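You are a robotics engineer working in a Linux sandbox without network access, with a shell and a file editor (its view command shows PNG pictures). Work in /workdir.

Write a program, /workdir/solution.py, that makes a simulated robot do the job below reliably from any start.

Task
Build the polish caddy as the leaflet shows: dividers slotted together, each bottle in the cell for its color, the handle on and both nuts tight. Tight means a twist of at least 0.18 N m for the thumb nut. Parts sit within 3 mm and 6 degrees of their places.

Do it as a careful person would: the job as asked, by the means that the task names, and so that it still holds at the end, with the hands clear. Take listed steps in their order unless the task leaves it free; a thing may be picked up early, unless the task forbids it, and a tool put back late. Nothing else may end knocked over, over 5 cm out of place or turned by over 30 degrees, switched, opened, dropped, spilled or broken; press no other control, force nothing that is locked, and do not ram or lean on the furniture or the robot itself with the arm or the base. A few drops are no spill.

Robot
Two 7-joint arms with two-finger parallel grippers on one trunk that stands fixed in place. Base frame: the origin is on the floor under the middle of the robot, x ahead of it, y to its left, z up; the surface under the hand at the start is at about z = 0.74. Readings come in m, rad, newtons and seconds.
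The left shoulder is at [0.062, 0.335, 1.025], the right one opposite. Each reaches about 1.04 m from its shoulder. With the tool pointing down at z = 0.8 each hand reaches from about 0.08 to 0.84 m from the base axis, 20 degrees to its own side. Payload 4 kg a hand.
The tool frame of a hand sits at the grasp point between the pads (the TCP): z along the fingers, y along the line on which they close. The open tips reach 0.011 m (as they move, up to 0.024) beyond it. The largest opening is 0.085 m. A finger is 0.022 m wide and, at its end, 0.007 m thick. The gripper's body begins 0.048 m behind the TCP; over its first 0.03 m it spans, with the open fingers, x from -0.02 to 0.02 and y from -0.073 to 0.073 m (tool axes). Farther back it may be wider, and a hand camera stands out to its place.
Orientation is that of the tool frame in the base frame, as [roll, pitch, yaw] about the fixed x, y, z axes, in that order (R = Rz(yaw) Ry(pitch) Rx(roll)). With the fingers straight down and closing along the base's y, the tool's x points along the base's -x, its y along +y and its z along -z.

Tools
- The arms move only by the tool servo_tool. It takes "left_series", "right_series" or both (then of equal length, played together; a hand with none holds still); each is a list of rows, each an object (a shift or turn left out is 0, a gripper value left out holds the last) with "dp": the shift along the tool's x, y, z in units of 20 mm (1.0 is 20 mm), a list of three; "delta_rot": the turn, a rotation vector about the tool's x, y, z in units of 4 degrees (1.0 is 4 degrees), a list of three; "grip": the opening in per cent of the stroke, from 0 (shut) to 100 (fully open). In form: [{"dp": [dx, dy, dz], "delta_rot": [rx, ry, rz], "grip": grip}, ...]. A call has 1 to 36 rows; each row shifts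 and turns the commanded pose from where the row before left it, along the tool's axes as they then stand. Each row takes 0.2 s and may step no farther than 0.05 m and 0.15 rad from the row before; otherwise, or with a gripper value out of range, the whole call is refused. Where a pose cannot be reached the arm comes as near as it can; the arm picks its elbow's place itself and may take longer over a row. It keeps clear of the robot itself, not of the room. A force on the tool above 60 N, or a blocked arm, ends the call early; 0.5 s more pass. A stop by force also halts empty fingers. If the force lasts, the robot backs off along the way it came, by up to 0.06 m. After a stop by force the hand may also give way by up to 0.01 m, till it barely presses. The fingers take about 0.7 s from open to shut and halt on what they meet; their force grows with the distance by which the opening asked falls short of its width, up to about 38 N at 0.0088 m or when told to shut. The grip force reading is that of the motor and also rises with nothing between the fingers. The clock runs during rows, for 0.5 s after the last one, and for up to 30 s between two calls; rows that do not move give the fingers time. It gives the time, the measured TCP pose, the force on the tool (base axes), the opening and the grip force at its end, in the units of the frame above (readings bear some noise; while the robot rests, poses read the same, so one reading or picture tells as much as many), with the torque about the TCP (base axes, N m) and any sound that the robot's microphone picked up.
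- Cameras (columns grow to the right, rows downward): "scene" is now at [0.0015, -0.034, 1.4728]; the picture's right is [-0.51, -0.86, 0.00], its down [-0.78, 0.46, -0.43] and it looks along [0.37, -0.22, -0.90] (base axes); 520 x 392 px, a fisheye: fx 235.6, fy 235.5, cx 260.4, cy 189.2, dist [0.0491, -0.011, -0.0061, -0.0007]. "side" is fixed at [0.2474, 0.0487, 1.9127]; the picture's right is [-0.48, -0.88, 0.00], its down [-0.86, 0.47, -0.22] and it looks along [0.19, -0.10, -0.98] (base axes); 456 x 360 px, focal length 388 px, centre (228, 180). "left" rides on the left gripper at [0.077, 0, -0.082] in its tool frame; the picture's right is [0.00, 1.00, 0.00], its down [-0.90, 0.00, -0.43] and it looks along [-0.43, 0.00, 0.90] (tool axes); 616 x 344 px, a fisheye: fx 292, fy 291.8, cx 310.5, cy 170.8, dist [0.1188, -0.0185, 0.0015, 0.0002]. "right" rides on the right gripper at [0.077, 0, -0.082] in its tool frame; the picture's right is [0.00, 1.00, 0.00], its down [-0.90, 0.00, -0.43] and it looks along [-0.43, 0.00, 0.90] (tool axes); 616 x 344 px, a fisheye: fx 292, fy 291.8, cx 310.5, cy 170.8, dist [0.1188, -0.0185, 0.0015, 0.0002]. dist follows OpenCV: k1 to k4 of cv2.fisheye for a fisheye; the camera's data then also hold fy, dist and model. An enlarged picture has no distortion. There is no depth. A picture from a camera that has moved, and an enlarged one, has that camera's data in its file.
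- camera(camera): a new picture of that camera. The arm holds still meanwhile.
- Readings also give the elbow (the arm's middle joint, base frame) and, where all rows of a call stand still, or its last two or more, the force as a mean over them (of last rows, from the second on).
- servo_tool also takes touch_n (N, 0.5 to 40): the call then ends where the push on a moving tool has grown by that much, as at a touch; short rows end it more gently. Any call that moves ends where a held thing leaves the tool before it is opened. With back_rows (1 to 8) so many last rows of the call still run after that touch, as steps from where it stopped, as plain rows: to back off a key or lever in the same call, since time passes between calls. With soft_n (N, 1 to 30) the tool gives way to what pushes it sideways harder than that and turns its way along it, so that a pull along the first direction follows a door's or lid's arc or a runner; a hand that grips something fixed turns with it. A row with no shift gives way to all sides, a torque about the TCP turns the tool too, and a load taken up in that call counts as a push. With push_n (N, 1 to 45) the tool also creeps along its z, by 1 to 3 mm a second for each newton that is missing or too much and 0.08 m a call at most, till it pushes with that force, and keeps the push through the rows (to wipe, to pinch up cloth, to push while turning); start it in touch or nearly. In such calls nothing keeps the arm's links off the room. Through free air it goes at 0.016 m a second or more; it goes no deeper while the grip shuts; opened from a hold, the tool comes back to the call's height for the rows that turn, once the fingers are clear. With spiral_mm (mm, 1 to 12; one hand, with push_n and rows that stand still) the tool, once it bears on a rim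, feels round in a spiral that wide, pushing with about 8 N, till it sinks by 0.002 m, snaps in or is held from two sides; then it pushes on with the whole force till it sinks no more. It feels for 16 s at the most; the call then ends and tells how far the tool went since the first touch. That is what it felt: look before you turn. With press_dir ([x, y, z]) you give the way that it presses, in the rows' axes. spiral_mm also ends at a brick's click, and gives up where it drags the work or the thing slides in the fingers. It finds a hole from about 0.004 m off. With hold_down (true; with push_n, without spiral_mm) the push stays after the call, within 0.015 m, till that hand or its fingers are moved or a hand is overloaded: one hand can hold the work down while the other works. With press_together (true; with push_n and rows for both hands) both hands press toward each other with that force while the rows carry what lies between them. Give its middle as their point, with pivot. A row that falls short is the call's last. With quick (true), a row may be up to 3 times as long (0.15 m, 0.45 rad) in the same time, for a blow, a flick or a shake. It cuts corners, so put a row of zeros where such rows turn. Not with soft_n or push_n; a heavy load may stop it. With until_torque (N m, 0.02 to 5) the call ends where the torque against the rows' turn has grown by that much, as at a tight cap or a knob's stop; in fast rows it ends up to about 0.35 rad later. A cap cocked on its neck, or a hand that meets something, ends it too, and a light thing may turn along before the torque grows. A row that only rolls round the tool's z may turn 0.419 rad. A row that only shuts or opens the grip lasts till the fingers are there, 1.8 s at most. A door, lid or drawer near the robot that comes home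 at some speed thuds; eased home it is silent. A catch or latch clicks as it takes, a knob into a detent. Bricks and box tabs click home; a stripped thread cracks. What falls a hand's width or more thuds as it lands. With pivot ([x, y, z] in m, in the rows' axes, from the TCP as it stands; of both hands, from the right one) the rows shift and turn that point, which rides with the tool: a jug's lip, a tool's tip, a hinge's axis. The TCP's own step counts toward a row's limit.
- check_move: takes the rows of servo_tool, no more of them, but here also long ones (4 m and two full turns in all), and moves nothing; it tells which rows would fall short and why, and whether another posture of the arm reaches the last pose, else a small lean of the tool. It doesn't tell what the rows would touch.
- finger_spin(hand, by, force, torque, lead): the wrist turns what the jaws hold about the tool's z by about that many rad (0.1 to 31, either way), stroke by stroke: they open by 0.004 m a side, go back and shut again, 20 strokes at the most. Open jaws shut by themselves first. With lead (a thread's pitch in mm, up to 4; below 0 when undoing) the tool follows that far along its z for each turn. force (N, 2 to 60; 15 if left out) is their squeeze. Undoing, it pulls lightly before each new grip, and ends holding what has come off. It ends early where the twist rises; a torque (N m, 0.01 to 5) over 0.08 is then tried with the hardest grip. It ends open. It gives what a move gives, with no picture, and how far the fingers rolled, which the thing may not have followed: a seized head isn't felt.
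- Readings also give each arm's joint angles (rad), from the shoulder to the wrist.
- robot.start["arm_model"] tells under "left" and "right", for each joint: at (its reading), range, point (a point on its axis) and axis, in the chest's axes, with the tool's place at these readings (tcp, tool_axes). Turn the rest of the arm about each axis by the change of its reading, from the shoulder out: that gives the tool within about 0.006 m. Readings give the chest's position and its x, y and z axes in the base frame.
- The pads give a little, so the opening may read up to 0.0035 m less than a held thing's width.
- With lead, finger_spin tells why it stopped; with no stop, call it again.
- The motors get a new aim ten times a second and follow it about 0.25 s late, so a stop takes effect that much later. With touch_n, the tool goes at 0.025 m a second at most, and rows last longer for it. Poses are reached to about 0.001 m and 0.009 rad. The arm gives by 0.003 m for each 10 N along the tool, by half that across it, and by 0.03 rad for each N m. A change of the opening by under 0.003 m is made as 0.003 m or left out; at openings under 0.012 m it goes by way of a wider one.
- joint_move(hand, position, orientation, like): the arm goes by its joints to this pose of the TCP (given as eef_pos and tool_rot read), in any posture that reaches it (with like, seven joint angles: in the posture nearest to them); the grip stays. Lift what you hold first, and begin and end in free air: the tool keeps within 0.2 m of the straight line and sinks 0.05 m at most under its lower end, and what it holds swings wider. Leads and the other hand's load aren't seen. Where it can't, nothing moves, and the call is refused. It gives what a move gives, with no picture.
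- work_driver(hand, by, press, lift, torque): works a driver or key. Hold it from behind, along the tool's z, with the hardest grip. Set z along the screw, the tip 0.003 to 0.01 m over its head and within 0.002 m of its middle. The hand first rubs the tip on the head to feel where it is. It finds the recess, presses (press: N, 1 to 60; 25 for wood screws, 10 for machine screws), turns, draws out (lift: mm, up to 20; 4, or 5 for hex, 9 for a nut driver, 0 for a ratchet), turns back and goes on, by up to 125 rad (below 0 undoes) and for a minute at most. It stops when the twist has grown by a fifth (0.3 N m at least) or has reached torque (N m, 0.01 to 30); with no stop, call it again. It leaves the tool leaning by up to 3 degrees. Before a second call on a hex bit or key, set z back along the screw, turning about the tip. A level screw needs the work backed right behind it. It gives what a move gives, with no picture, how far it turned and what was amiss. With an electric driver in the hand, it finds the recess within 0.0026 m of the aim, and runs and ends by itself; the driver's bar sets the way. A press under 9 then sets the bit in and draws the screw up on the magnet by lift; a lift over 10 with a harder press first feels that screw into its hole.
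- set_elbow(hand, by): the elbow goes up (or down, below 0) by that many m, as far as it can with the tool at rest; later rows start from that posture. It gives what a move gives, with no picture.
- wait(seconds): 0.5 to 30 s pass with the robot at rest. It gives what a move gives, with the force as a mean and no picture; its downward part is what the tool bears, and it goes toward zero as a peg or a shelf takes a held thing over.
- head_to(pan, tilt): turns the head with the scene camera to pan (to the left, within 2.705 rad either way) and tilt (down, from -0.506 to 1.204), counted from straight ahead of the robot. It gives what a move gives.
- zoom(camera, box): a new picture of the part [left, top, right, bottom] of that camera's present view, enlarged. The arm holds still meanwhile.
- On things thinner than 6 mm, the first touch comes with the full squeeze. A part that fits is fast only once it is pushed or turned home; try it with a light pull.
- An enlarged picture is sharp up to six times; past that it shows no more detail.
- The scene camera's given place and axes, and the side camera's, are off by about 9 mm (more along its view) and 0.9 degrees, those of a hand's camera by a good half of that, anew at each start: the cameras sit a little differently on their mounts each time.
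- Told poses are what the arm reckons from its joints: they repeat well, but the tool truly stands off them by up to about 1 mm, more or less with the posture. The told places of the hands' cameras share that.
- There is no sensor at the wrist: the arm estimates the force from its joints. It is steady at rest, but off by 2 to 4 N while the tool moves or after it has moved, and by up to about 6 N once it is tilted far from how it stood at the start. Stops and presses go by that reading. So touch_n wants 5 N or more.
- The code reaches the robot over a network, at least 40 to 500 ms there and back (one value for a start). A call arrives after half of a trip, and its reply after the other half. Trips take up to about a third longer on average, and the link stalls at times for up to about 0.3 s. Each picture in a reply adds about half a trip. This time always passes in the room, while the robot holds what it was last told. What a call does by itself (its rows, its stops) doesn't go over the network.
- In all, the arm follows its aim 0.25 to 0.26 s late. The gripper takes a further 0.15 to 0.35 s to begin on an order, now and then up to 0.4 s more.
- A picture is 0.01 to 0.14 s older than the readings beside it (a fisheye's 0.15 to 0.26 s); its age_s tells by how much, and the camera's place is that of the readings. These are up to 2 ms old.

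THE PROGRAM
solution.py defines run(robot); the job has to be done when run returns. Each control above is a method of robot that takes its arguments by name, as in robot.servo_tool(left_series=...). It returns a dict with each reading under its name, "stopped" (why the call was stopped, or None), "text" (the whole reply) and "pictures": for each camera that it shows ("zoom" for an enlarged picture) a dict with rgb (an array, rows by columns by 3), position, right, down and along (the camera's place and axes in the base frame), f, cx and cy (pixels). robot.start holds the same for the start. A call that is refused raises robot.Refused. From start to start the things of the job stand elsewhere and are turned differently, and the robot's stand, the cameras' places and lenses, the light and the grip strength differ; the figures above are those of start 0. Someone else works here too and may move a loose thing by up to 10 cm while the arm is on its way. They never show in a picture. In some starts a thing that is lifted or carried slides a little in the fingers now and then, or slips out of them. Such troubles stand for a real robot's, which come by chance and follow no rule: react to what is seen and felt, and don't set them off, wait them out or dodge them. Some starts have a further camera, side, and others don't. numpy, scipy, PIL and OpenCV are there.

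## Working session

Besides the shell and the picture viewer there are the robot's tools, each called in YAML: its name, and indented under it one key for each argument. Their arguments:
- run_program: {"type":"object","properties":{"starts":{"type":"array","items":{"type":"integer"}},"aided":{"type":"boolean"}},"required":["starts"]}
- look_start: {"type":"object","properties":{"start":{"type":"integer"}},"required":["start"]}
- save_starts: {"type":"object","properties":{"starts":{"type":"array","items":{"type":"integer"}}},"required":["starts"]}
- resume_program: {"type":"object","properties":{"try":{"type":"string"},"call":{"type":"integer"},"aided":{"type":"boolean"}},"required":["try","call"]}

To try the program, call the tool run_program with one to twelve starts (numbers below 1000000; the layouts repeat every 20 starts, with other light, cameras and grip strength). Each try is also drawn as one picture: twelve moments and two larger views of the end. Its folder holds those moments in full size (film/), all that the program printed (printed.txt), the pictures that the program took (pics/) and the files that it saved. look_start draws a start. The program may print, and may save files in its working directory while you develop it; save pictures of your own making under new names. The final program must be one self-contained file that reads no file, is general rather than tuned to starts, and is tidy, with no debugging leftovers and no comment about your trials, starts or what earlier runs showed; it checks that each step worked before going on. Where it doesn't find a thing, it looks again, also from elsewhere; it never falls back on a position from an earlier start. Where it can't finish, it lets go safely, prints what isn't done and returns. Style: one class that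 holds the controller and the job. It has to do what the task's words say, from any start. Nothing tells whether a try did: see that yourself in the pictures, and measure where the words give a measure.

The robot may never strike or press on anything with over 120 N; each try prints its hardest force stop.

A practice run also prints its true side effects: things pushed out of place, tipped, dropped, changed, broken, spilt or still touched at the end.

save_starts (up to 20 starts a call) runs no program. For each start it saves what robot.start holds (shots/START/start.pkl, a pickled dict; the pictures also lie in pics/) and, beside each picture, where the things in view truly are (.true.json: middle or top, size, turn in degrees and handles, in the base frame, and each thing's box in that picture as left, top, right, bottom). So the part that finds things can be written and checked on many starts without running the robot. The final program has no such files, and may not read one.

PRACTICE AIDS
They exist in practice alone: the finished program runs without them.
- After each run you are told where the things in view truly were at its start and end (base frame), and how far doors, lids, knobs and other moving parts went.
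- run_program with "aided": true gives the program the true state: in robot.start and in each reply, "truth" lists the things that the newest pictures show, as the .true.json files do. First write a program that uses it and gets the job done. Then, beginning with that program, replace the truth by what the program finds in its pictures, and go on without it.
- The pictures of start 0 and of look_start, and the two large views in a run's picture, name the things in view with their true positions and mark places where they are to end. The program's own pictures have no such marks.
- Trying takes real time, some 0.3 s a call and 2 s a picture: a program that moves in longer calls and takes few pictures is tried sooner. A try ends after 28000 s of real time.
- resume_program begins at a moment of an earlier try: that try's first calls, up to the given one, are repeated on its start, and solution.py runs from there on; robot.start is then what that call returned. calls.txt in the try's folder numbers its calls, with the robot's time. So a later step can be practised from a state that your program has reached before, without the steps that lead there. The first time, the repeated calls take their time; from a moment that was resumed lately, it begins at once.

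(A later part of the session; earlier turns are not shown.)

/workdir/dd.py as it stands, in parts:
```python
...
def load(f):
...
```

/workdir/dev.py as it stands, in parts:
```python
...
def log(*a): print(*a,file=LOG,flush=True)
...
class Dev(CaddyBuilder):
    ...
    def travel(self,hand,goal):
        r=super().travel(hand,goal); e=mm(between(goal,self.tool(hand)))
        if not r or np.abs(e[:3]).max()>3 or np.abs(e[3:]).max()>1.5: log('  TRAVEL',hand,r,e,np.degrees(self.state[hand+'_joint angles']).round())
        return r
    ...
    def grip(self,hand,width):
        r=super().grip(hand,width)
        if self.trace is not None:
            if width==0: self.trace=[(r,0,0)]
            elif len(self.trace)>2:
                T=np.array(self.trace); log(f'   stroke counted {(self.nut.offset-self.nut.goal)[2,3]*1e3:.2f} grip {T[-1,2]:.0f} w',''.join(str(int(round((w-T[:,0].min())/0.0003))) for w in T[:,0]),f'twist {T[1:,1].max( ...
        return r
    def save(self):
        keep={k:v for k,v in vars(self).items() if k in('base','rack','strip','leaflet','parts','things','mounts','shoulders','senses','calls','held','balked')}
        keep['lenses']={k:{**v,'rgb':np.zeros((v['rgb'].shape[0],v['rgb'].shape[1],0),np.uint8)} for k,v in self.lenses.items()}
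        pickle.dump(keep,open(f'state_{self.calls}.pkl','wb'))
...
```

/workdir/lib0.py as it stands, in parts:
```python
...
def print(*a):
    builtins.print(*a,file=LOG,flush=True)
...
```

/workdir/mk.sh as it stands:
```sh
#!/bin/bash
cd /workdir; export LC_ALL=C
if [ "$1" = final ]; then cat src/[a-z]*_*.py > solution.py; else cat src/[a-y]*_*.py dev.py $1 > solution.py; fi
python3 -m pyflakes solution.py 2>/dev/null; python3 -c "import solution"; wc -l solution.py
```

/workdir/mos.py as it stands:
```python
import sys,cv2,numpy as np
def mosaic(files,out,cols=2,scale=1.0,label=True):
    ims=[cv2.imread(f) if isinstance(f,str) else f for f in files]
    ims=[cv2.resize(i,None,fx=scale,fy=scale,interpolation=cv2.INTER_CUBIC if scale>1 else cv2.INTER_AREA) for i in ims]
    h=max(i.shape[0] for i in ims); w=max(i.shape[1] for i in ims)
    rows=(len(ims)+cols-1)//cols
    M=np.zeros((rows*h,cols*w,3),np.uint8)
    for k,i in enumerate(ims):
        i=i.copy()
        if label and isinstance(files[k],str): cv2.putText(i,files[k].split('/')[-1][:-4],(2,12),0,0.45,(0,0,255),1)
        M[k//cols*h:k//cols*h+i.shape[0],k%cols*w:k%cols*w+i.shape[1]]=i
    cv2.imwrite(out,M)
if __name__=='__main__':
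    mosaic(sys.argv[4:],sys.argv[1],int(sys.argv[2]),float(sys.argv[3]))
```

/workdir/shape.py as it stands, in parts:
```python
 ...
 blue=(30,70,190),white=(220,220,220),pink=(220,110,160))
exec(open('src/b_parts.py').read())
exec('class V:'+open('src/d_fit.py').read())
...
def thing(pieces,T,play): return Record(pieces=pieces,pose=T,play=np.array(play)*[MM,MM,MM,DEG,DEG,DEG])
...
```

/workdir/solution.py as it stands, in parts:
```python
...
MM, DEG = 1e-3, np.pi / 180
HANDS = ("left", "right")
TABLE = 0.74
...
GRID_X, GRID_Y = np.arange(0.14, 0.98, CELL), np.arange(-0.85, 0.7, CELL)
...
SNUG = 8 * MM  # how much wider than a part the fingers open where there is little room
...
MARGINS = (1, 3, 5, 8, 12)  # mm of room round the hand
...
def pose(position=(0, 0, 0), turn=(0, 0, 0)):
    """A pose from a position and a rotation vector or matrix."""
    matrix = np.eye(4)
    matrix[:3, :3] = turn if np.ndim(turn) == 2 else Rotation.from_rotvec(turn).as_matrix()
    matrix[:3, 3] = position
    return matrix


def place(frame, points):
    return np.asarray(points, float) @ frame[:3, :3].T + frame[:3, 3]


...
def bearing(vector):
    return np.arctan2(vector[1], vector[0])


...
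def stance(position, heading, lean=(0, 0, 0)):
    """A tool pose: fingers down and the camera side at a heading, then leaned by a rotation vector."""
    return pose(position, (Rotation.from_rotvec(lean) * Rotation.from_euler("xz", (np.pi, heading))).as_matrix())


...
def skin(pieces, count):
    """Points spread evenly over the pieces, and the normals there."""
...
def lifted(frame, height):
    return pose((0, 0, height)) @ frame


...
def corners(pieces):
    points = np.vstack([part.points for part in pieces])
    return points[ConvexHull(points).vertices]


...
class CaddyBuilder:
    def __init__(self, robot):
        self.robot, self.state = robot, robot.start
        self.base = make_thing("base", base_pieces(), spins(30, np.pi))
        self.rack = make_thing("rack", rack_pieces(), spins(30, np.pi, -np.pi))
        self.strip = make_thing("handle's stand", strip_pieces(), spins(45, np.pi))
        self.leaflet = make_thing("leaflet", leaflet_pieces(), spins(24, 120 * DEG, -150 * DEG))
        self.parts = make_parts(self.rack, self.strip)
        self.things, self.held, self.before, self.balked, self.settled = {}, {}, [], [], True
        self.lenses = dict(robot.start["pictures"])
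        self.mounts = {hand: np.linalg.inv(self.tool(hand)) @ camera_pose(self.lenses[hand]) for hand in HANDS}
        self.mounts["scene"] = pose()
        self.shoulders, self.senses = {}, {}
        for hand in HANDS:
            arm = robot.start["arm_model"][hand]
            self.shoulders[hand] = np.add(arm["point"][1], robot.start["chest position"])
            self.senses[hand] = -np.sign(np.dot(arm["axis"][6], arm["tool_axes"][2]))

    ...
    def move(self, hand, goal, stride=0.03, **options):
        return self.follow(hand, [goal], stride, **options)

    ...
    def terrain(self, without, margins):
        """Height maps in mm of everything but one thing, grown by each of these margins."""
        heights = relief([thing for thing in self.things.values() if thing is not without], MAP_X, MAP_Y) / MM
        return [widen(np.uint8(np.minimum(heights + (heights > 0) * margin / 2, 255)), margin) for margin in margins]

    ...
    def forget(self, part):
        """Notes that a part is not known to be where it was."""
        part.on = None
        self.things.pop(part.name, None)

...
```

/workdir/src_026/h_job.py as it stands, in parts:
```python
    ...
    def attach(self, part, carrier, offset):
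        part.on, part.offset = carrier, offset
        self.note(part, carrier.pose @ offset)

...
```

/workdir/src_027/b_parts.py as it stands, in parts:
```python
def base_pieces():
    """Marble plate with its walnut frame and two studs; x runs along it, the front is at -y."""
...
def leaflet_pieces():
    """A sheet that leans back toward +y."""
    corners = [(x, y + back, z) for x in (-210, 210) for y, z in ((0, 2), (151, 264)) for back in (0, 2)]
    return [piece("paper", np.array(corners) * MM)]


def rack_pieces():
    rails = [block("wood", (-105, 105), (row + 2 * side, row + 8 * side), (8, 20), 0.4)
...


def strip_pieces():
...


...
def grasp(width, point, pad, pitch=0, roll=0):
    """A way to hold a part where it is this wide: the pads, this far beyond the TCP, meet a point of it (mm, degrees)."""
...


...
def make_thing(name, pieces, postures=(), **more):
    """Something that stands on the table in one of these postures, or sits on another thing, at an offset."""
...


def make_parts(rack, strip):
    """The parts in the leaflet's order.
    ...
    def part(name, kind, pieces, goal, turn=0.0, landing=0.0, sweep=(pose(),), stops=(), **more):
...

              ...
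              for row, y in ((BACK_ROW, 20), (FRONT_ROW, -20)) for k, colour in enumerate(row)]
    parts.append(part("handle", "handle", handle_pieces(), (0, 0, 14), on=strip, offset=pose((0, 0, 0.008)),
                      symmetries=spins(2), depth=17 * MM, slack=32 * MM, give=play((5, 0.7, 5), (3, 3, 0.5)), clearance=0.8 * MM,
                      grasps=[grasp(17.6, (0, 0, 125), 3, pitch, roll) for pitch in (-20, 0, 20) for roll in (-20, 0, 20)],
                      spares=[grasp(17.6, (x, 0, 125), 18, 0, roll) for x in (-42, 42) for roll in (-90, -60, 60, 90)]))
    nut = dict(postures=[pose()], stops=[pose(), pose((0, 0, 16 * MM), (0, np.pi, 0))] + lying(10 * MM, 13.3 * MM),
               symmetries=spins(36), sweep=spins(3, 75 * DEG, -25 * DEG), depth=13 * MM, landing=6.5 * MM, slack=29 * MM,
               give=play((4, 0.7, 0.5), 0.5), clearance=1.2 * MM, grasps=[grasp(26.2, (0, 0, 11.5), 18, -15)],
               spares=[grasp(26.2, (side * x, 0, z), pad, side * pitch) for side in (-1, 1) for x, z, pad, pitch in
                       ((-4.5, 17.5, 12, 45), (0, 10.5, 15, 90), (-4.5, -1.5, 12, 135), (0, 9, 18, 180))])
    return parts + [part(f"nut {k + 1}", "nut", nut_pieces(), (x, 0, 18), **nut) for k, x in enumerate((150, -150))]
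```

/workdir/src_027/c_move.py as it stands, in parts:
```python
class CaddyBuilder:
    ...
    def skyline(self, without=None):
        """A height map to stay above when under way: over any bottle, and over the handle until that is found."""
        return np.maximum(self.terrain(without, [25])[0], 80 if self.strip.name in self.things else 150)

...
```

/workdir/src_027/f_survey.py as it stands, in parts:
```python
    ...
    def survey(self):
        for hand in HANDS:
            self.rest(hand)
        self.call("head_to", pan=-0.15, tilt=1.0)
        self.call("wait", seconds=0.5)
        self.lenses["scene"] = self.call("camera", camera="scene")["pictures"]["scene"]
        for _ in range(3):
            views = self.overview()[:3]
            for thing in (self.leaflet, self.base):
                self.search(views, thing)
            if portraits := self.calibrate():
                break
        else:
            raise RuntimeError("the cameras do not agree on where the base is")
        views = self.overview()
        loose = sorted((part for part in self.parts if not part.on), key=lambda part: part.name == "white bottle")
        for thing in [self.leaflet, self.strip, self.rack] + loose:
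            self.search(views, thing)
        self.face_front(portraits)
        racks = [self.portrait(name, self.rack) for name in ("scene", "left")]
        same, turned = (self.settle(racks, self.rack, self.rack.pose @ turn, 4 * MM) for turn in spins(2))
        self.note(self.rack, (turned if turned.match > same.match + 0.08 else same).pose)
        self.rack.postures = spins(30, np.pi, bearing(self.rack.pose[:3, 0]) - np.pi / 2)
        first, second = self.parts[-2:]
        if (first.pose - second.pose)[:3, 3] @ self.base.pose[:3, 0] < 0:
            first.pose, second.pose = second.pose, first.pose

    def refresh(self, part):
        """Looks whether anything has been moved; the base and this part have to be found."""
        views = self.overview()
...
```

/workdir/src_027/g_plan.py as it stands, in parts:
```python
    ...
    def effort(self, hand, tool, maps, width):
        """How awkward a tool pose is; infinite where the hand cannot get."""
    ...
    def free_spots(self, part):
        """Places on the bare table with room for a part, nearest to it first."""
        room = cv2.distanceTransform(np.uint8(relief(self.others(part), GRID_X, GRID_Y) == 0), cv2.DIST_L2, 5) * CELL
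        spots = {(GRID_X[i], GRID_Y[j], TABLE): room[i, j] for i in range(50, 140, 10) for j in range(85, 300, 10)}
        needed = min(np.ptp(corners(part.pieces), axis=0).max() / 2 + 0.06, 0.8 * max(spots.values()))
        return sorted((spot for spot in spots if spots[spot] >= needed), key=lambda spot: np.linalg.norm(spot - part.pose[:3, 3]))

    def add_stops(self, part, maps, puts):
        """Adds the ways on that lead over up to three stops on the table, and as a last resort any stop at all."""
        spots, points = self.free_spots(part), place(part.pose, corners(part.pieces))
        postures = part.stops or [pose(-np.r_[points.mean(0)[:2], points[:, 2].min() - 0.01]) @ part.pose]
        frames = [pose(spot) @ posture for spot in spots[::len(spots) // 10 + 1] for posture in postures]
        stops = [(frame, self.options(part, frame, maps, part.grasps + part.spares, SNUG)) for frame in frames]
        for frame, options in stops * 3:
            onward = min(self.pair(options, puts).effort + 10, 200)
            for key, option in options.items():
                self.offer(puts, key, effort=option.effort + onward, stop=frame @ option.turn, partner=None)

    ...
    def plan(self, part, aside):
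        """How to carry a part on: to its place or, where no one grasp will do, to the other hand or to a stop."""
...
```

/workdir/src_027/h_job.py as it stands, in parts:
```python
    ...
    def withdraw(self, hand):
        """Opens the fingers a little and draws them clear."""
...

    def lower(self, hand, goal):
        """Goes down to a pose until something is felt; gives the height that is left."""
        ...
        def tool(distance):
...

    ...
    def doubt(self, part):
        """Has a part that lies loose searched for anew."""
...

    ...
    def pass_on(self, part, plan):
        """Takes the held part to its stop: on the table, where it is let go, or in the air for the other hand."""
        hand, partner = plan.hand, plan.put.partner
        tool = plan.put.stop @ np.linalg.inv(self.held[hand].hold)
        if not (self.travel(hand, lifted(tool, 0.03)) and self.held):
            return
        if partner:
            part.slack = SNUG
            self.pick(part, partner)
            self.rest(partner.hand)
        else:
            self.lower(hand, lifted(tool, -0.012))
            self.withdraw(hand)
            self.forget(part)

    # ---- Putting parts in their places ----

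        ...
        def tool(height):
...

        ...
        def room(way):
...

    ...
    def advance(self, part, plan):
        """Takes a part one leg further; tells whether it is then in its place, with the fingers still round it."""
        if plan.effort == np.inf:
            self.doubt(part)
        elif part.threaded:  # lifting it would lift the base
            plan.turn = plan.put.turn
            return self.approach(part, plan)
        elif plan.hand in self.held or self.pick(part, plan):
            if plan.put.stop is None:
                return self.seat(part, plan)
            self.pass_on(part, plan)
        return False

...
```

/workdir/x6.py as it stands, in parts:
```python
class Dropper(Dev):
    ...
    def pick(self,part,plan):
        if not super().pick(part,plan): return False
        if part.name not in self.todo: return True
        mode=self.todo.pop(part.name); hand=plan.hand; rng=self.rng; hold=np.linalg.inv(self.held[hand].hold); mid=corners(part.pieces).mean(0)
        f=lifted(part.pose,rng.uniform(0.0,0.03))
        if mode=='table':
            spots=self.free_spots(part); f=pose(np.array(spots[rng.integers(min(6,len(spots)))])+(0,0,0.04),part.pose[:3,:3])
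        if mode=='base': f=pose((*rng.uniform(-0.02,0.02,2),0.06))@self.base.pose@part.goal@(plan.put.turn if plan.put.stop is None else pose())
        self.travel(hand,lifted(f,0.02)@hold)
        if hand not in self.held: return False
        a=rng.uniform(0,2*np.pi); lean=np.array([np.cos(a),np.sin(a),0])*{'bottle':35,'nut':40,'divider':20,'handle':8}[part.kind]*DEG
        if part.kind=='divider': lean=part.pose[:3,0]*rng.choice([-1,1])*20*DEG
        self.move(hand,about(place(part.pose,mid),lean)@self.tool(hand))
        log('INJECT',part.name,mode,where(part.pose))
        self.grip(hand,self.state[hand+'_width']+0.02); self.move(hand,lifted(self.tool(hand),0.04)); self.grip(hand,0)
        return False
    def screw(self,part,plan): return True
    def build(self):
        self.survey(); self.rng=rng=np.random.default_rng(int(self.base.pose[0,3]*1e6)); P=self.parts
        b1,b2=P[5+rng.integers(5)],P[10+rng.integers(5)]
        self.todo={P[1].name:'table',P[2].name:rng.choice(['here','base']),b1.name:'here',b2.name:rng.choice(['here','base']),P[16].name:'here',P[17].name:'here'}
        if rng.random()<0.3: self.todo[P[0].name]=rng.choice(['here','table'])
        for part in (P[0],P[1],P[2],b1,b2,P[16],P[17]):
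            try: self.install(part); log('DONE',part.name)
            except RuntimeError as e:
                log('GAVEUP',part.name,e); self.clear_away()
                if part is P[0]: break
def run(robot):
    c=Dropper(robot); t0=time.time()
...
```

```bash
cd /workdir && python3 - <<'E'
import re
def sub(f,a,b):
    s=open(f).read(); assert s.count(a)==1,(f,a,s.count(a)); open(f,'w').write(s.replace(a,b))
sub('src/b_parts.py','''        self.things, self.held, self.before, self.balked, self.settled = {}, {}, [], [], True
''','''        self.things, self.held, self.before, self.balked, self.bounds, self.settled = {}, {}, [], [], None, True
''')
sub('src/b_parts.py','''               spares=[grasp(26.2, (side * x, 0, z), pad, side * pitch) for side in (-1, 1) for x, z, pad, pitch in
                       ((-4.5, 17.5, 12, 45), (0, 10.5, 15, 90), (-4.5, -1.5, 12, 135), (0, 9, 18, 180))])''',
'''               spares=[grasp(26.2, (side * x, 0, z), pad, side * pitch) for side in (-1, 1) for x, z, pad, pitch in
                       ((-4.5, 17.5, 12, 45), (0, 10.5, 15, 90), (-4.5, -1.5, 12, 135), (0, 9, 18, 180))]
               + [grasp(16, (0, 0, 8), 17, 0, 90)])''')
sub('src/f_survey.py','''            first.pose, second.pose = second.pose, first.pose
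''','''            first.pose, second.pose = second.pose, first.pose
        footprints = [place(thing.pose, corners(thing.pieces))[:, :2] for thing in self.things.values()]
        self.bounds = ConvexHull(np.vstack(footprints)).equations  # the table reaches at least this far
''')
sub('src/g_plan.py','''        spots = {(GRID_X[i], GRID_Y[j], TABLE): room[i, j] for i in range(50, 140, 10) for j in range(85, 300, 10)}
''','''        spots = {(GRID_X[i], GRID_Y[j], TABLE): room[i, j] for i in range(0, 150, 8) for j in range(0, len(GRID_Y), 8)
                 if (self.bounds @ (GRID_X[i], GRID_Y[j], 1)).max() < -0.02}
''')
sub('src/g_plan.py','''[pose(-np.r_[points.mean(0)[:2], points[:, 2].min() - 0.01]) @ part.pose]''','''[pose(), pose(-np.r_[points.mean(0)[:2], points[:, 2].min() - 0.01]) @ part.pose]''')
sub('src/h_job.py','''        else:
            self.lower(hand, lifted(tool, -0.012))
            self.withdraw(hand)
            self.forget(part)
''','''        elif self.lower(hand, lifted(tool, -0.02)) > 4 * MM:
            self.withdraw(hand)
            self.forget(part)
        else:
            self.balked.append(tool)

    def shove(self, part):
        """Pushes a divider that lies between the rack's rails along them, till one end stands out far enough to be pinched."""
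        way = self.rack.pose[:3, 0] * np.sign((self.rack.pose - self.base.pose)[:3, 3] @ self.rack.pose[:3, 0])
        maps, points = self.terrain(part, MARGINS), place(part.pose, skin(part.pieces, 60)[0])
        along = (place(part.pose, corners(part.pieces)) - self.rack.pose[:3, 3]) @ way
        behind = points - np.outer((points - self.rack.pose[:3, 3]) @ way - along.min() + 0.02, way)
        strokes = [Record(hand=hand, path=[stance(point + (0, 0, 0.021) + step * way, bearing(way) + side * np.pi / 2)
                                           for step in np.linspace(0, max(0.157 - along.max(), 0.03), 8)])
                   for hand, point, side in product(HANDS, behind, (-1, 1))]
        for stroke in strokes:
            stroke.effort = max(self.effort(stroke.hand, tool, maps, 0) for tool in stroke.path)
        best = min(strokes, key=lambda stroke: stroke.effort)
        if best.effort < np.inf:
            self.grip(best.hand, 0)
            if self.travel(best.hand, lifted(best.path[0], 0.05)) and self.lower(best.hand, best.path[0]) < 2 * MM:
                self.move(best.hand, best.path[-1], 0.005, touch_n=7)
            self.move(best.hand, lifted(self.tool(best.hand), 0.05))
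''')
sub('src/h_job.py','''        if plan.effort == np.inf:
            self.doubt(part)
''','''        if plan.effort == np.inf:
            if part.on is self.rack and not self.held:
                self.shove(part)
            self.doubt(part)
''')
sub('dev.py',"'calls','held','balked')}","'calls','held','balked','bounds')}")
E
./mk.sh && cat > u32.py <<'E'
# plans for lying parts in each layout with the table's known bounds
from solution import *
import glob,sys
from multiprocessing import Pool
def fresh(f):
    S=pickle.load(open(f,'rb')); c=CaddyBuilder.__new__(CaddyBuilder)
    c.base=make_thing("base", base_pieces()); c.rack=make_thing("rack", rack_pieces()); c.strip=make_thing("handle's stand", strip_pieces()); c.leaflet=make_thing('leaflet',leaflet_pieces())
    c.parts=make_parts(c.rack,c.strip); c.held={}; c.balked=[]; c.shoulders,c.senses,c.mounts=S['shoulders'],S['senses'],S['mounts']
    allt={t.name:t for t in [c.base,c.rack,c.strip,c.leaflet]+c.parts}; c.things={}
    for n,t in S['things'].items(): allt[n].pose=t.pose; c.things[n]=allt[n]
    c.bounds=ConvexHull(np.vstack([place(t.pose,corners(t.pieces))[:,:2] for t in c.things.values()])).equations
    return c
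def chain(c,part):
    out=[]
    for _ in range(5):
        part.slack=SNUG; p=c.plan(part,False)
        if p.effort==np.inf: out.append('NONE'); break
        if p.put.stop is None: out.append(f'ok{p.effort:.0f}'); break
        if p.put.partner: out.append(f'hand{p.effort:.0f}'); break
        out.append(f'stop{p.effort:.0f}({p.put.stop[0,3]:.2f},{p.put.stop[1,3]:.2f})'); part.pose=p.put.stop
    return ' '.join(out)
def one(f):
    rng=np.random.default_rng(1); c=fresh(f); res=[f.split('/')[1]+f' base {c.base.pose[0,3]:.2f} spots {len(c.free_spots(c.parts[5]))}']
    for k in (5,10):
        c=fresh(f)
        for q in c.parts[:k]: c.attach(q,c.base,q.goal)
        p=c.parts[k]; p.pose=pose(p.pose[:3,3],(0,0,rng.uniform(0,6.28)))@p.stops[1]; res.append(chain(c,p))
    c=fresh(f)
    for q in c.parts[:16]: c.attach(q,c.base,q.goal)
    p=c.parts[16]; p.pose=pose(p.pose[:3,3])@p.stops[1]; res.append(chain(c,p))
    print(' | '.join(res),flush=True)
if __name__=='__main__':
    fs=[sorted(glob.glob(d+'/state_*.pkl'),key=len)[0] for d in sorted(glob.glob('runs/025_start*')+glob.glob('runs/027_start*'))]
    with Pool(2) as p: p.map(one,fs,1)
E
OMP_NUM_THREADS=1 timeout 570 python3 u32.py
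```

```text
1595 solution.py
025_start13 base 0.55 spots 12 | ok11 | ok15 | stop46(0.43,-0.24) stop25(0.38,0.25) ok5
025_start21 base 0.52 spots 16 | stop23(0.36,-0.45) ok11 | ok11 | stop45(0.37,-0.18) stop25(0.54,-0.43) ok5
025_start22 base 0.36 spots 6 | stop23(0.70,-0.51) ok10 | stop23(0.34,-0.39) ok11 | stop45(0.33,-0.48) stop25(0.54,-0.51) ok5
025_start23 base 0.54 spots 9 | ok11 | stop23(0.32,-0.17) ok10 | stop46(0.38,-0.04) stop25(0.34,0.05) ok4
025_start25 base 0.41 spots 19 | stop23(0.66,-0.43) ok11 | ok11 | stop46(0.33,-0.52) stop25(0.54,-0.35) ok5
025_start24 base 0.58 spots 24 | stop23(0.34,-0.23) ok3 | stop27(0.36,-0.25) ok15 | stop46(0.35,-0.24) stop25(0.34,0.21) ok5
025_start27 base 0.47 spots 3 | ok11 | stop25(0.62,-0.15) ok12 | stop45(0.41,-0.18) stop25(0.42,-0.19) ok5
025_start26 base 0.63 spots 48 | ok25 | stop25(0.32,-0.25) ok13 | stop46(0.35,-0.36) stop25(0.34,0.17) ok5
025_start29 base 0.47 spots 9 | ok11 | stop23(0.62,-0.51) ok3 | stop45(0.35,-0.36) stop25(0.34,-0.23) ok4
025_start28 base 0.58 spots 23 | ok11 | stop23(0.36,-0.33) ok10 | stop46(0.34,0.34) stop25(0.38,-0.19) ok5
025_start30 base 0.53 spots 3 | stop23(0.34,0.13) ok10 | stop25(0.31,-0.35) ok10 | stop45(0.39,-0.28) stop25(0.50,-0.51) ok4
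025_start31 base 0.55 spots 33 | ok11 | stop23(0.32,0.19) ok10 | stop46(0.33,-0.14) stop25(0.50,-0.19) ok5
027_start0 base 0.36 spots 15 | ok13 | stop24(0.62,-0.54) ok11 | stop45(0.33,-0.34) stop25(0.54,-0.35) ok4
027_start1 base 0.52 spots 16 | stop23(0.36,-0.45) ok11 | ok11 | stop45(0.37,-0.18) stop25(0.54,-0.43) ok5
027_start2 base 0.36 spots 6 | stop23(0.70,-0.51) ok10 | stop23(0.34,-0.39) ok11 | stop45(0.33,-0.48) stop25(0.54,-0.51) ok5
027_start4 base 0.58 spots 25 | stop23(0.34,-0.23) ok3 | stop27(0.34,0.18) ok15 | stop46(0.35,-0.24) stop25(0.34,0.21) ok5
027_start5 base 0.41 spots 19 | stop23(0.66,-0.43) ok11 | ok11 | stop46(0.34,-0.32) stop25(0.50,-0.31) ok5
027_start6 base 0.63 spots 48 | stop23(0.34,-0.27) ok3 | stop27(0.32,-0.25) ok15 | stop46(0.35,-0.36) stop25(0.34,0.17) ok5Traceback (most recent call last):
  File "<stdin>", line 4, in <module>
  File "<stdin>", line 3, in sub
AssertionError: ('src/b_parts.py', '        self.things, self.held, self.before, self.balked, self.settled = {}, {}, [], [], True\n', 0)
```

```bash
cd /workdir && cat > sub.py <<'E'
import glob
def sub(a,b,files='src/*.py'):
    hits=[f for f in glob.glob(files) if a in open(f).read()]
    assert len(hits)==1 and open(hits[0]).read().count(a)==1,(hits,a)
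    s=open(hits[0]).read(); open(hits[0],'w').write(s.replace(a,b))
E
python3 - <<'E'
from sub import sub
sub('''        self.things, self.held, self.before, self.balked, self.settled = {}, {}, [], [], True
''','''        self.things, self.held, self.before, self.balked, self.bounds, self.settled = {}, {}, [], [], None, True
''')
sub('''                       ((-4.5, 17.5, 12, 45), (0, 10.5, 15, 90), (-4.5, -1.5, 12, 135), (0, 9, 18, 180))])''',
'''                       ((-4.5, 17.5, 12, 45), (0, 10.5, 15, 90), (-4.5, -1.5, 12, 135), (0, 9, 18, 180))]
               + [grasp(16, (0, 0, 8), 17, 0, 90)])''')
sub('''            first.pose, second.pose = second.pose, first.pose
''','''            first.pose, second.pose = second.pose, first.pose
        footprints = [place(thing.pose, corners(thing.pieces))[:, :2] for thing in self.things.values()]
        self.bounds = ConvexHull(np.vstack(footprints)).equations  # the table reaches at least this far
''')
sub('''        spots = {(GRID_X[i], GRID_Y[j], TABLE): room[i, j] for i in range(50, 140, 10) for j in range(85, 300, 10)}
''','''        spots = {(GRID_X[i], GRID_Y[j], TABLE): room[i, j] for i in range(0, 150, 8) for j in range(0, len(GRID_Y), 8)
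                 if (self.bounds @ (GRID_X[i], GRID_Y[j], 1)).max() < -0.02}
''')
sub('''[pose(-np.r_[points.mean(0)[:2], points[:, 2].min() - 0.01]) @ part.pose]''','''[pose(), pose(-np.r_[points.mean(0)[:2], points[:, 2].min() - 0.01]) @ part.pose]''')
sub('''        else:
            self.lower(hand, lifted(tool, -0.012))
            self.withdraw(hand)
            self.forget(part)
''','''        elif self.lower(hand, lifted(tool, -0.02)) > 4 * MM:
            self.withdraw(hand)
            self.forget(part)
        else:
            self.balked.append(tool)

    def shove(self, part):
        """Pushes a divider that lies between the rack's rails along them, till one end stands out far enough to be pinched."""
        way = self.rack.pose[:3, 0] * np.sign((self.rack.pose - self.base.pose)[:3, 3] @ self.rack.pose[:3, 0])
        maps, points = self.terrain(part, MARGINS), place(part.pose, skin(part.pieces, 60)[0])
        along = (place(part.pose, corners(part.pieces)) - self.rack.pose[:3, 3]) @ way
        behind = points - np.outer((points - self.rack.pose[:3, 3]) @ way - along.min() + 0.02, way)
        strokes = [Record(hand=hand, path=[stance(point + (0, 0, 0.021) + step * way, bearing(way) + side * np.pi / 2)
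                                           for step in np.linspace(0, max(0.157 - along.max(), 0.03), 8)])
                   for hand, point, side in product(HANDS, behind, (-1, 1))]
        for stroke in strokes:
            stroke.effort = max(self.effort(stroke.hand, tool, maps, 0) for tool in stroke.path)
        best = min(strokes, key=lambda stroke: stroke.effort)
        if best.effort < np.inf:
            self.grip(best.hand, 0)
            if self.travel(best.hand, lifted(best.path[0], 0.05)) and self.lower(best.hand, best.path[0]) < 2 * MM:
                self.move(best.hand, best.path[-1], 0.005, touch_n=7)
            self.move(best.hand, lifted(self.tool(best.hand), 0.05))
''')
sub('''        if plan.effort == np.inf:
            self.doubt(part)
''','''        if plan.effort == np.inf:
            if part.on is self.rack and not self.held:
                self.shove(part)
            self.doubt(part)
''')
sub("'calls','held','balked')}","'calls','held','balked','bounds')}",'dev.py')
E
./mk.sh && OMP_NUM_THREADS=1 timeout 570 python3 u32.py
```

```text
1620 solution.py
025_start13 base 0.55 spots 4 | ok11 | ok15 | stop46(0.39,-0.30) stop26(0.40,-0.21) ok5
025_start21 base 0.52 spots 6 | stop23(0.52,-0.27) ok3 | ok11 | stop46(0.59,-0.33) stop25(0.52,-0.34) ok5
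025_start22 base 0.36 spots 3 | stop23(0.71,-0.25) ok10 | stop23(0.27,-0.40) ok11 | stop45(0.29,-0.47) stop25(0.46,-0.43) ok5
025_start23 base 0.54 spots 7 | ok11 | stop23(0.52,-0.43) ok11 | stop45(0.48,-0.36) stop25(0.40,-0.05) ok4
025_start25 base 0.41 spots 2 | stop24(0.68,-0.05) ok11 | ok11 | stop46(0.30,-0.33) stop25(0.46,-0.24) ok5
025_start24 base 0.58 spots 9 | stop23(0.62,-0.37) ok3 | stop27(0.40,-0.19) ok15 | stop46(0.45,-0.30) stop26(0.43,-0.18) ok5
025_start26 base 0.63 spots 2 | ok25 | stop25(0.44,-0.43) ok13 | stop46(0.46,-0.36) stop27(0.49,-0.27) ok7
025_start27 base 0.47 spots 7 | ok11 | stop25(0.33,0.18) ok11 | stop45(0.48,-0.27) stop25(0.33,0.11) ok4
025_start28 base 0.58 spots 11 | ok11 | stop23(0.36,-0.24) ok11 | stop46(0.42,-0.23) stop25(0.49,-0.47) ok5
025_start29 base 0.47 spots 10 | ok11 | stop23(0.56,0.24) ok3 | stop45(0.37,-0.38) stop26(0.36,-0.37) ok4
025_start31 base 0.55 spots 10 | ok11 | stop24(0.62,-0.34) ok11 | stop46(0.42,-0.23) stop25(0.52,-0.27) ok5
025_start30 base 0.53 spots 9 | stop23(0.40,0.15) ok10 | stop25(0.37,-0.35) ok10 | stop45(0.43,-0.36) stop25(0.52,-0.47) ok5
027_start0 base 0.36 spots 12 | ok13 | stop25(0.49,-0.21) ok11 | stop45(0.32,-0.33) stop25(0.49,-0.31) ok4
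027_start1 base 0.52 spots 7 | stop23(0.52,-0.27) ok3 | ok11 | stop45(0.45,-0.23) stop25(0.56,-0.27) ok5
027_start2 base 0.36 spots 3 | stop23(0.71,-0.25) ok10 | stop23(0.27,-0.40) ok11 | stop45(0.29,-0.47) stop25(0.46,-0.43) ok5
027_start4 base 0.58 spots 9 | stop23(0.62,-0.37) ok3 | stop27(0.40,-0.19) ok15 | stop46(0.47,-0.31) stop26(0.46,-0.08) ok5
027_start5 base 0.41 spots 2 | stop24(0.68,-0.05) ok11 | ok11 | stop46(0.30,-0.36) stop25(0.46,-0.24) ok5
027_start6 base 0.63 spots 4 | stop23(0.46,-0.34) ok3 | stop27(0.44,-0.43) ok15 | stop46(0.49,-0.32) stop25(0.49,-0.05) ok5
```

```bash
cd /workdir && cat x5.py | head -50; grep -h -i "handle" runs/026_start*/log.txt | grep -v "confirm\|locate" | head -30
```

```text
def slim(v): return Record(**{k:x for k,x in vars(v).items() if k not in('tints','likenesses','ground')},likenesses={})
class Dropper(Dev):
    def snapshot(self): return {n:Record(name=n,pose=t.pose) for n,t in self.things.items()}
    def drop(self,k,part,height,over):
        before=self.overview(); origin=part.pose; carrier=part.on
        plan=CaddyBuilder.plan(self,part); hand=plan.hand
        if not self.pick(part,plan): log('no pick',part.name); return
        if over:
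            spot=self.base.pose@part.goal@plan.put
            spot=pose((*self.rng.uniform(-0.03,0.03,2),0),(0,0,0))@spot@pose(turn=(0,0,self.rng.uniform(-.5,.5)))
            self.travel(hand,lifted(spot,height)@np.linalg.inv(self.held[hand].hold))
        else: self.move(hand,lifted(self.tool(hand),height-0.03))
        if hand not in self.held: log('really lost')
        at=part.pose; self.held.pop(hand,None)
        self.grip(hand,self.state[hand+'_width']+0.006); self.grip(hand,0)
        del self.things[part.name]
        after=self.overview(); truth=[]
        c=np.r_[place(at,corners(part.pieces)).mean(0)[:2],TABLE+0.02]; m=0.2 if part.kind=='handle' or 'long' in part.name else 0.13
        near=[]
        for n in ('scene','left','right'): near.append(self.look(n,c,m)); truth+=self.state.get('truth') or []
        self.shot(f'drop{k}_'+part.name.replace(' ','_'),near,[])
        pickle.dump(dict(name=part.name,origin=origin,at=at,height=height,over=over,before=[slim(v) for v in before],after=[slim(v) for v in after],near=[slim(v) for v in near],things=self.snapshot(),truth=self.truths),open(f'drop{k}.pkl','wb'))
        log('DROPPED',k,part.name,height,over,where(at))
    truths=None
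    def call(self,control,**a):
        r=super().call(control,**a)
        if control=='zoom': self.truths=((self.truths or [])+[r.get('truth')])[-8:]
        return r
    def build(self):
        self.survey(); self.rng=rng=np.random.default_rng(int(self.base.pose[0,3]*1e6))
        P=self.parts; h=lambda: rng.uniform(0.02,0.11)
        mode=rng.integers(3)
        if mode==0: todo=[(P[0],h(),0),(P[3],0.08,1)]
        else:
            self.install(P[0])
            if mode==2: self.install(P[1])
            todo=[(P[mode],h(),0),(P[4],0.09,1)] if mode==1 else [(P[3],rng.uniform(0.04,0.1),1),(P[2],h(),0),(P[4],h(),0)]
        todo+=[(P[16],h(),0),(P[17],h(),0),(P[5+rng.integers(5)],h(),0),(P[10+rng.integers(5)],rng.uniform(0.06,0.1),1),(P[15],h(),0)]
        for k,(part,height,over) in enumerate(todo):
            try: self.drop(k,part,height,over)
            except RuntimeError as e: log('skip',part.name,e)
def run(robot):
    c=Dropper(robot); t0=time.time()
    try: c.build()
    except Exception: log(traceback.format_exc()); print(traceback.format_exc()[-400:])
    log('END',c.state['time_s'],c.calls,time.time()-t0)
DROPPED 7 handle 0.050413061593994904 0 (595.0,-100.3,58.2,90.2)
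DROPPED 6 handle 0.09246319214632726 0 (638.6,87.2,100.8,-93.4)
DROPPED 7 handle 0.08880413214348862 0 (645.4,-150.8,96.4,90.0)
DROPPED 6 handle 0.09450725893787194 0 (666.9,62.8,101.8,-85.5)
DROPPED 7 handle 0.05587420635048587 0 (545.0,-51.1,62.4,90.0)
DROPPED 7 handle 0.052678387053702605 0 (546.1,-166.3,60.4,89.8)
DROPPED 7 handle 0.10963878911404255 0 (695.8,-3.4,117.7,93.3)
DROPPED 6 handle 0.0836194341860957 0 (538.5,-5.2,91.5,-81.7)
DROPPED 7 handle 0.020650599783886447 0 (748.6,1.0,28.9,92.5)
DROPPED 7 handle 0.10306516459589889 0 (599.0,163.4,110.5,-89.6)
DROPPED 6 handle 0.041511917917731594 0 (705.5,-3.8,49.5,91.2)
```

```bash
cd /workdir && python3 - <<'E'
import glob,cv2
from mos import mosaic
fs=sorted(glob.glob('runs/026_start*/*drop*_handle.jpg'))
ims=[]
for f in fs:
    i=cv2.imread(f)[:, :520].copy(); cv2.putText(i,f.split('/')[1],(5,20),0,0.7,(0,0,255),2); ims.append(i)
mosaic(ims,'v/a.jpg',4,0.7)
E
```

```text
(no output)
```

View /workdir/v/a.jpg

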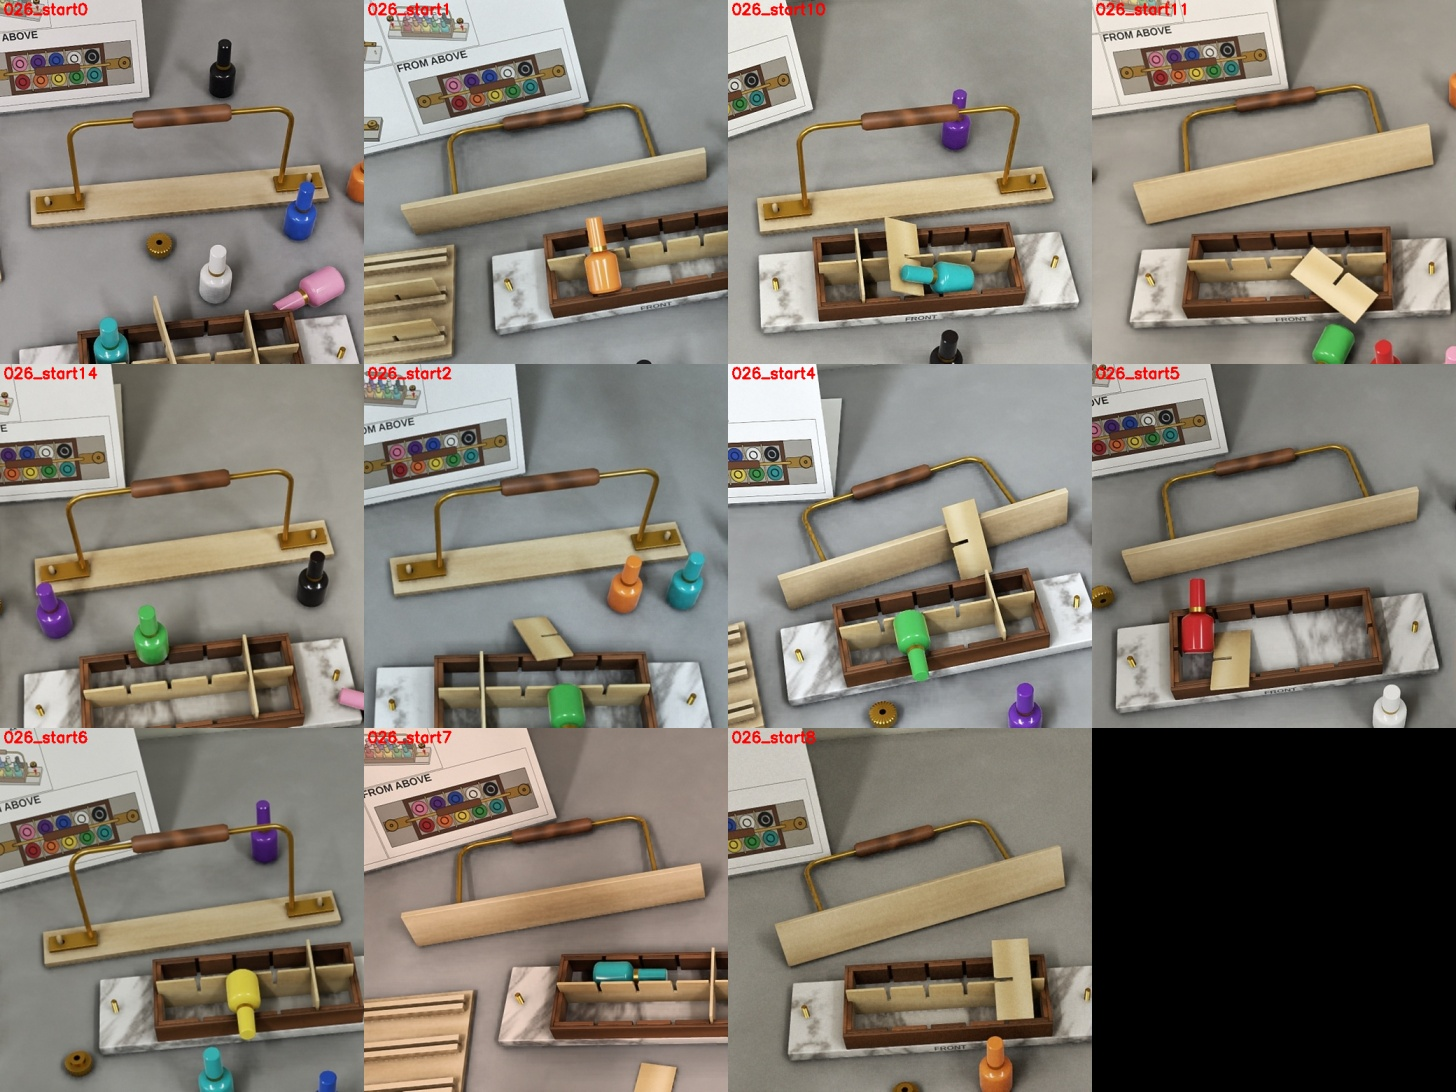

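```bash
cd /workdir && python3 - <<'E'
from sub import sub
sub('''"""A height map to stay above when under way: over any bottle, and over the handle until that is found."""''','''"""A height map to stay above when under way: over any bottle, and over the handle while its place is not known."""''')
sub('80 if self.strip.name in self.things else 150','80 if "handle" in self.things else 150')
sub('''            spots=self.free_spots(part); f=pose(np.array(spots[rng.integers(min(6,len(spots)))])+(0,0,0.04),part.pose[:3,:3])
''','''            maps=self.terrain(part,MARGINS); spots=[pose(np.array(s)+(0,0,0.04),part.pose[:3,:3]) for s in self.free_spots(part)]
            spots=[s for s in spots if self.effort(hand,s@hold,maps,0.03)<20] or [f]; f=spots[rng.integers(min(6,len(spots)))]
''','x6.py')
sub('''    def screw(self,part,plan): return True
''','''    def screw(self,part,plan): return True
    def sits(self,hand,part): return super().sits(hand,part) or part.threaded
    def shove(self,part): log(f'  #{self.calls} SHOVE'); self.save(); super().shove(part); log(f'  #{self.calls} shoved')
''','x6.py')
sub('''        self.todo={P[1].name:'table',P[2].name:rng.choice(['here','base']),b1.name:'here',b2.name:rng.choice(['here','base']),P[16].name:'here',P[17].name:'here'}
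        if rng.random()<0.3: self.todo[P[0].name]=rng.choice(['here','table'])
        for part in (P[0],P[1],P[2],b1,b2,P[16],P[17]):
''','''        self.todo={P[1].name:'here',P[2].name:'base',P[3].name:'here',b1.name:'here',b2.name:'base',P[16].name:'here'}
        self.todo[P[0].name]=rng.choice(['here','table','base'])
        for part in (P[0],P[1],P[2],P[3],b1,b2,P[16]):
''','x6.py')
sub('''                if part is P[0]: break
''','''                if part is P[0] or self.held: break
''','x6.py')
E
./mk.sh x6.py
```

```text
1658 solution.py
```

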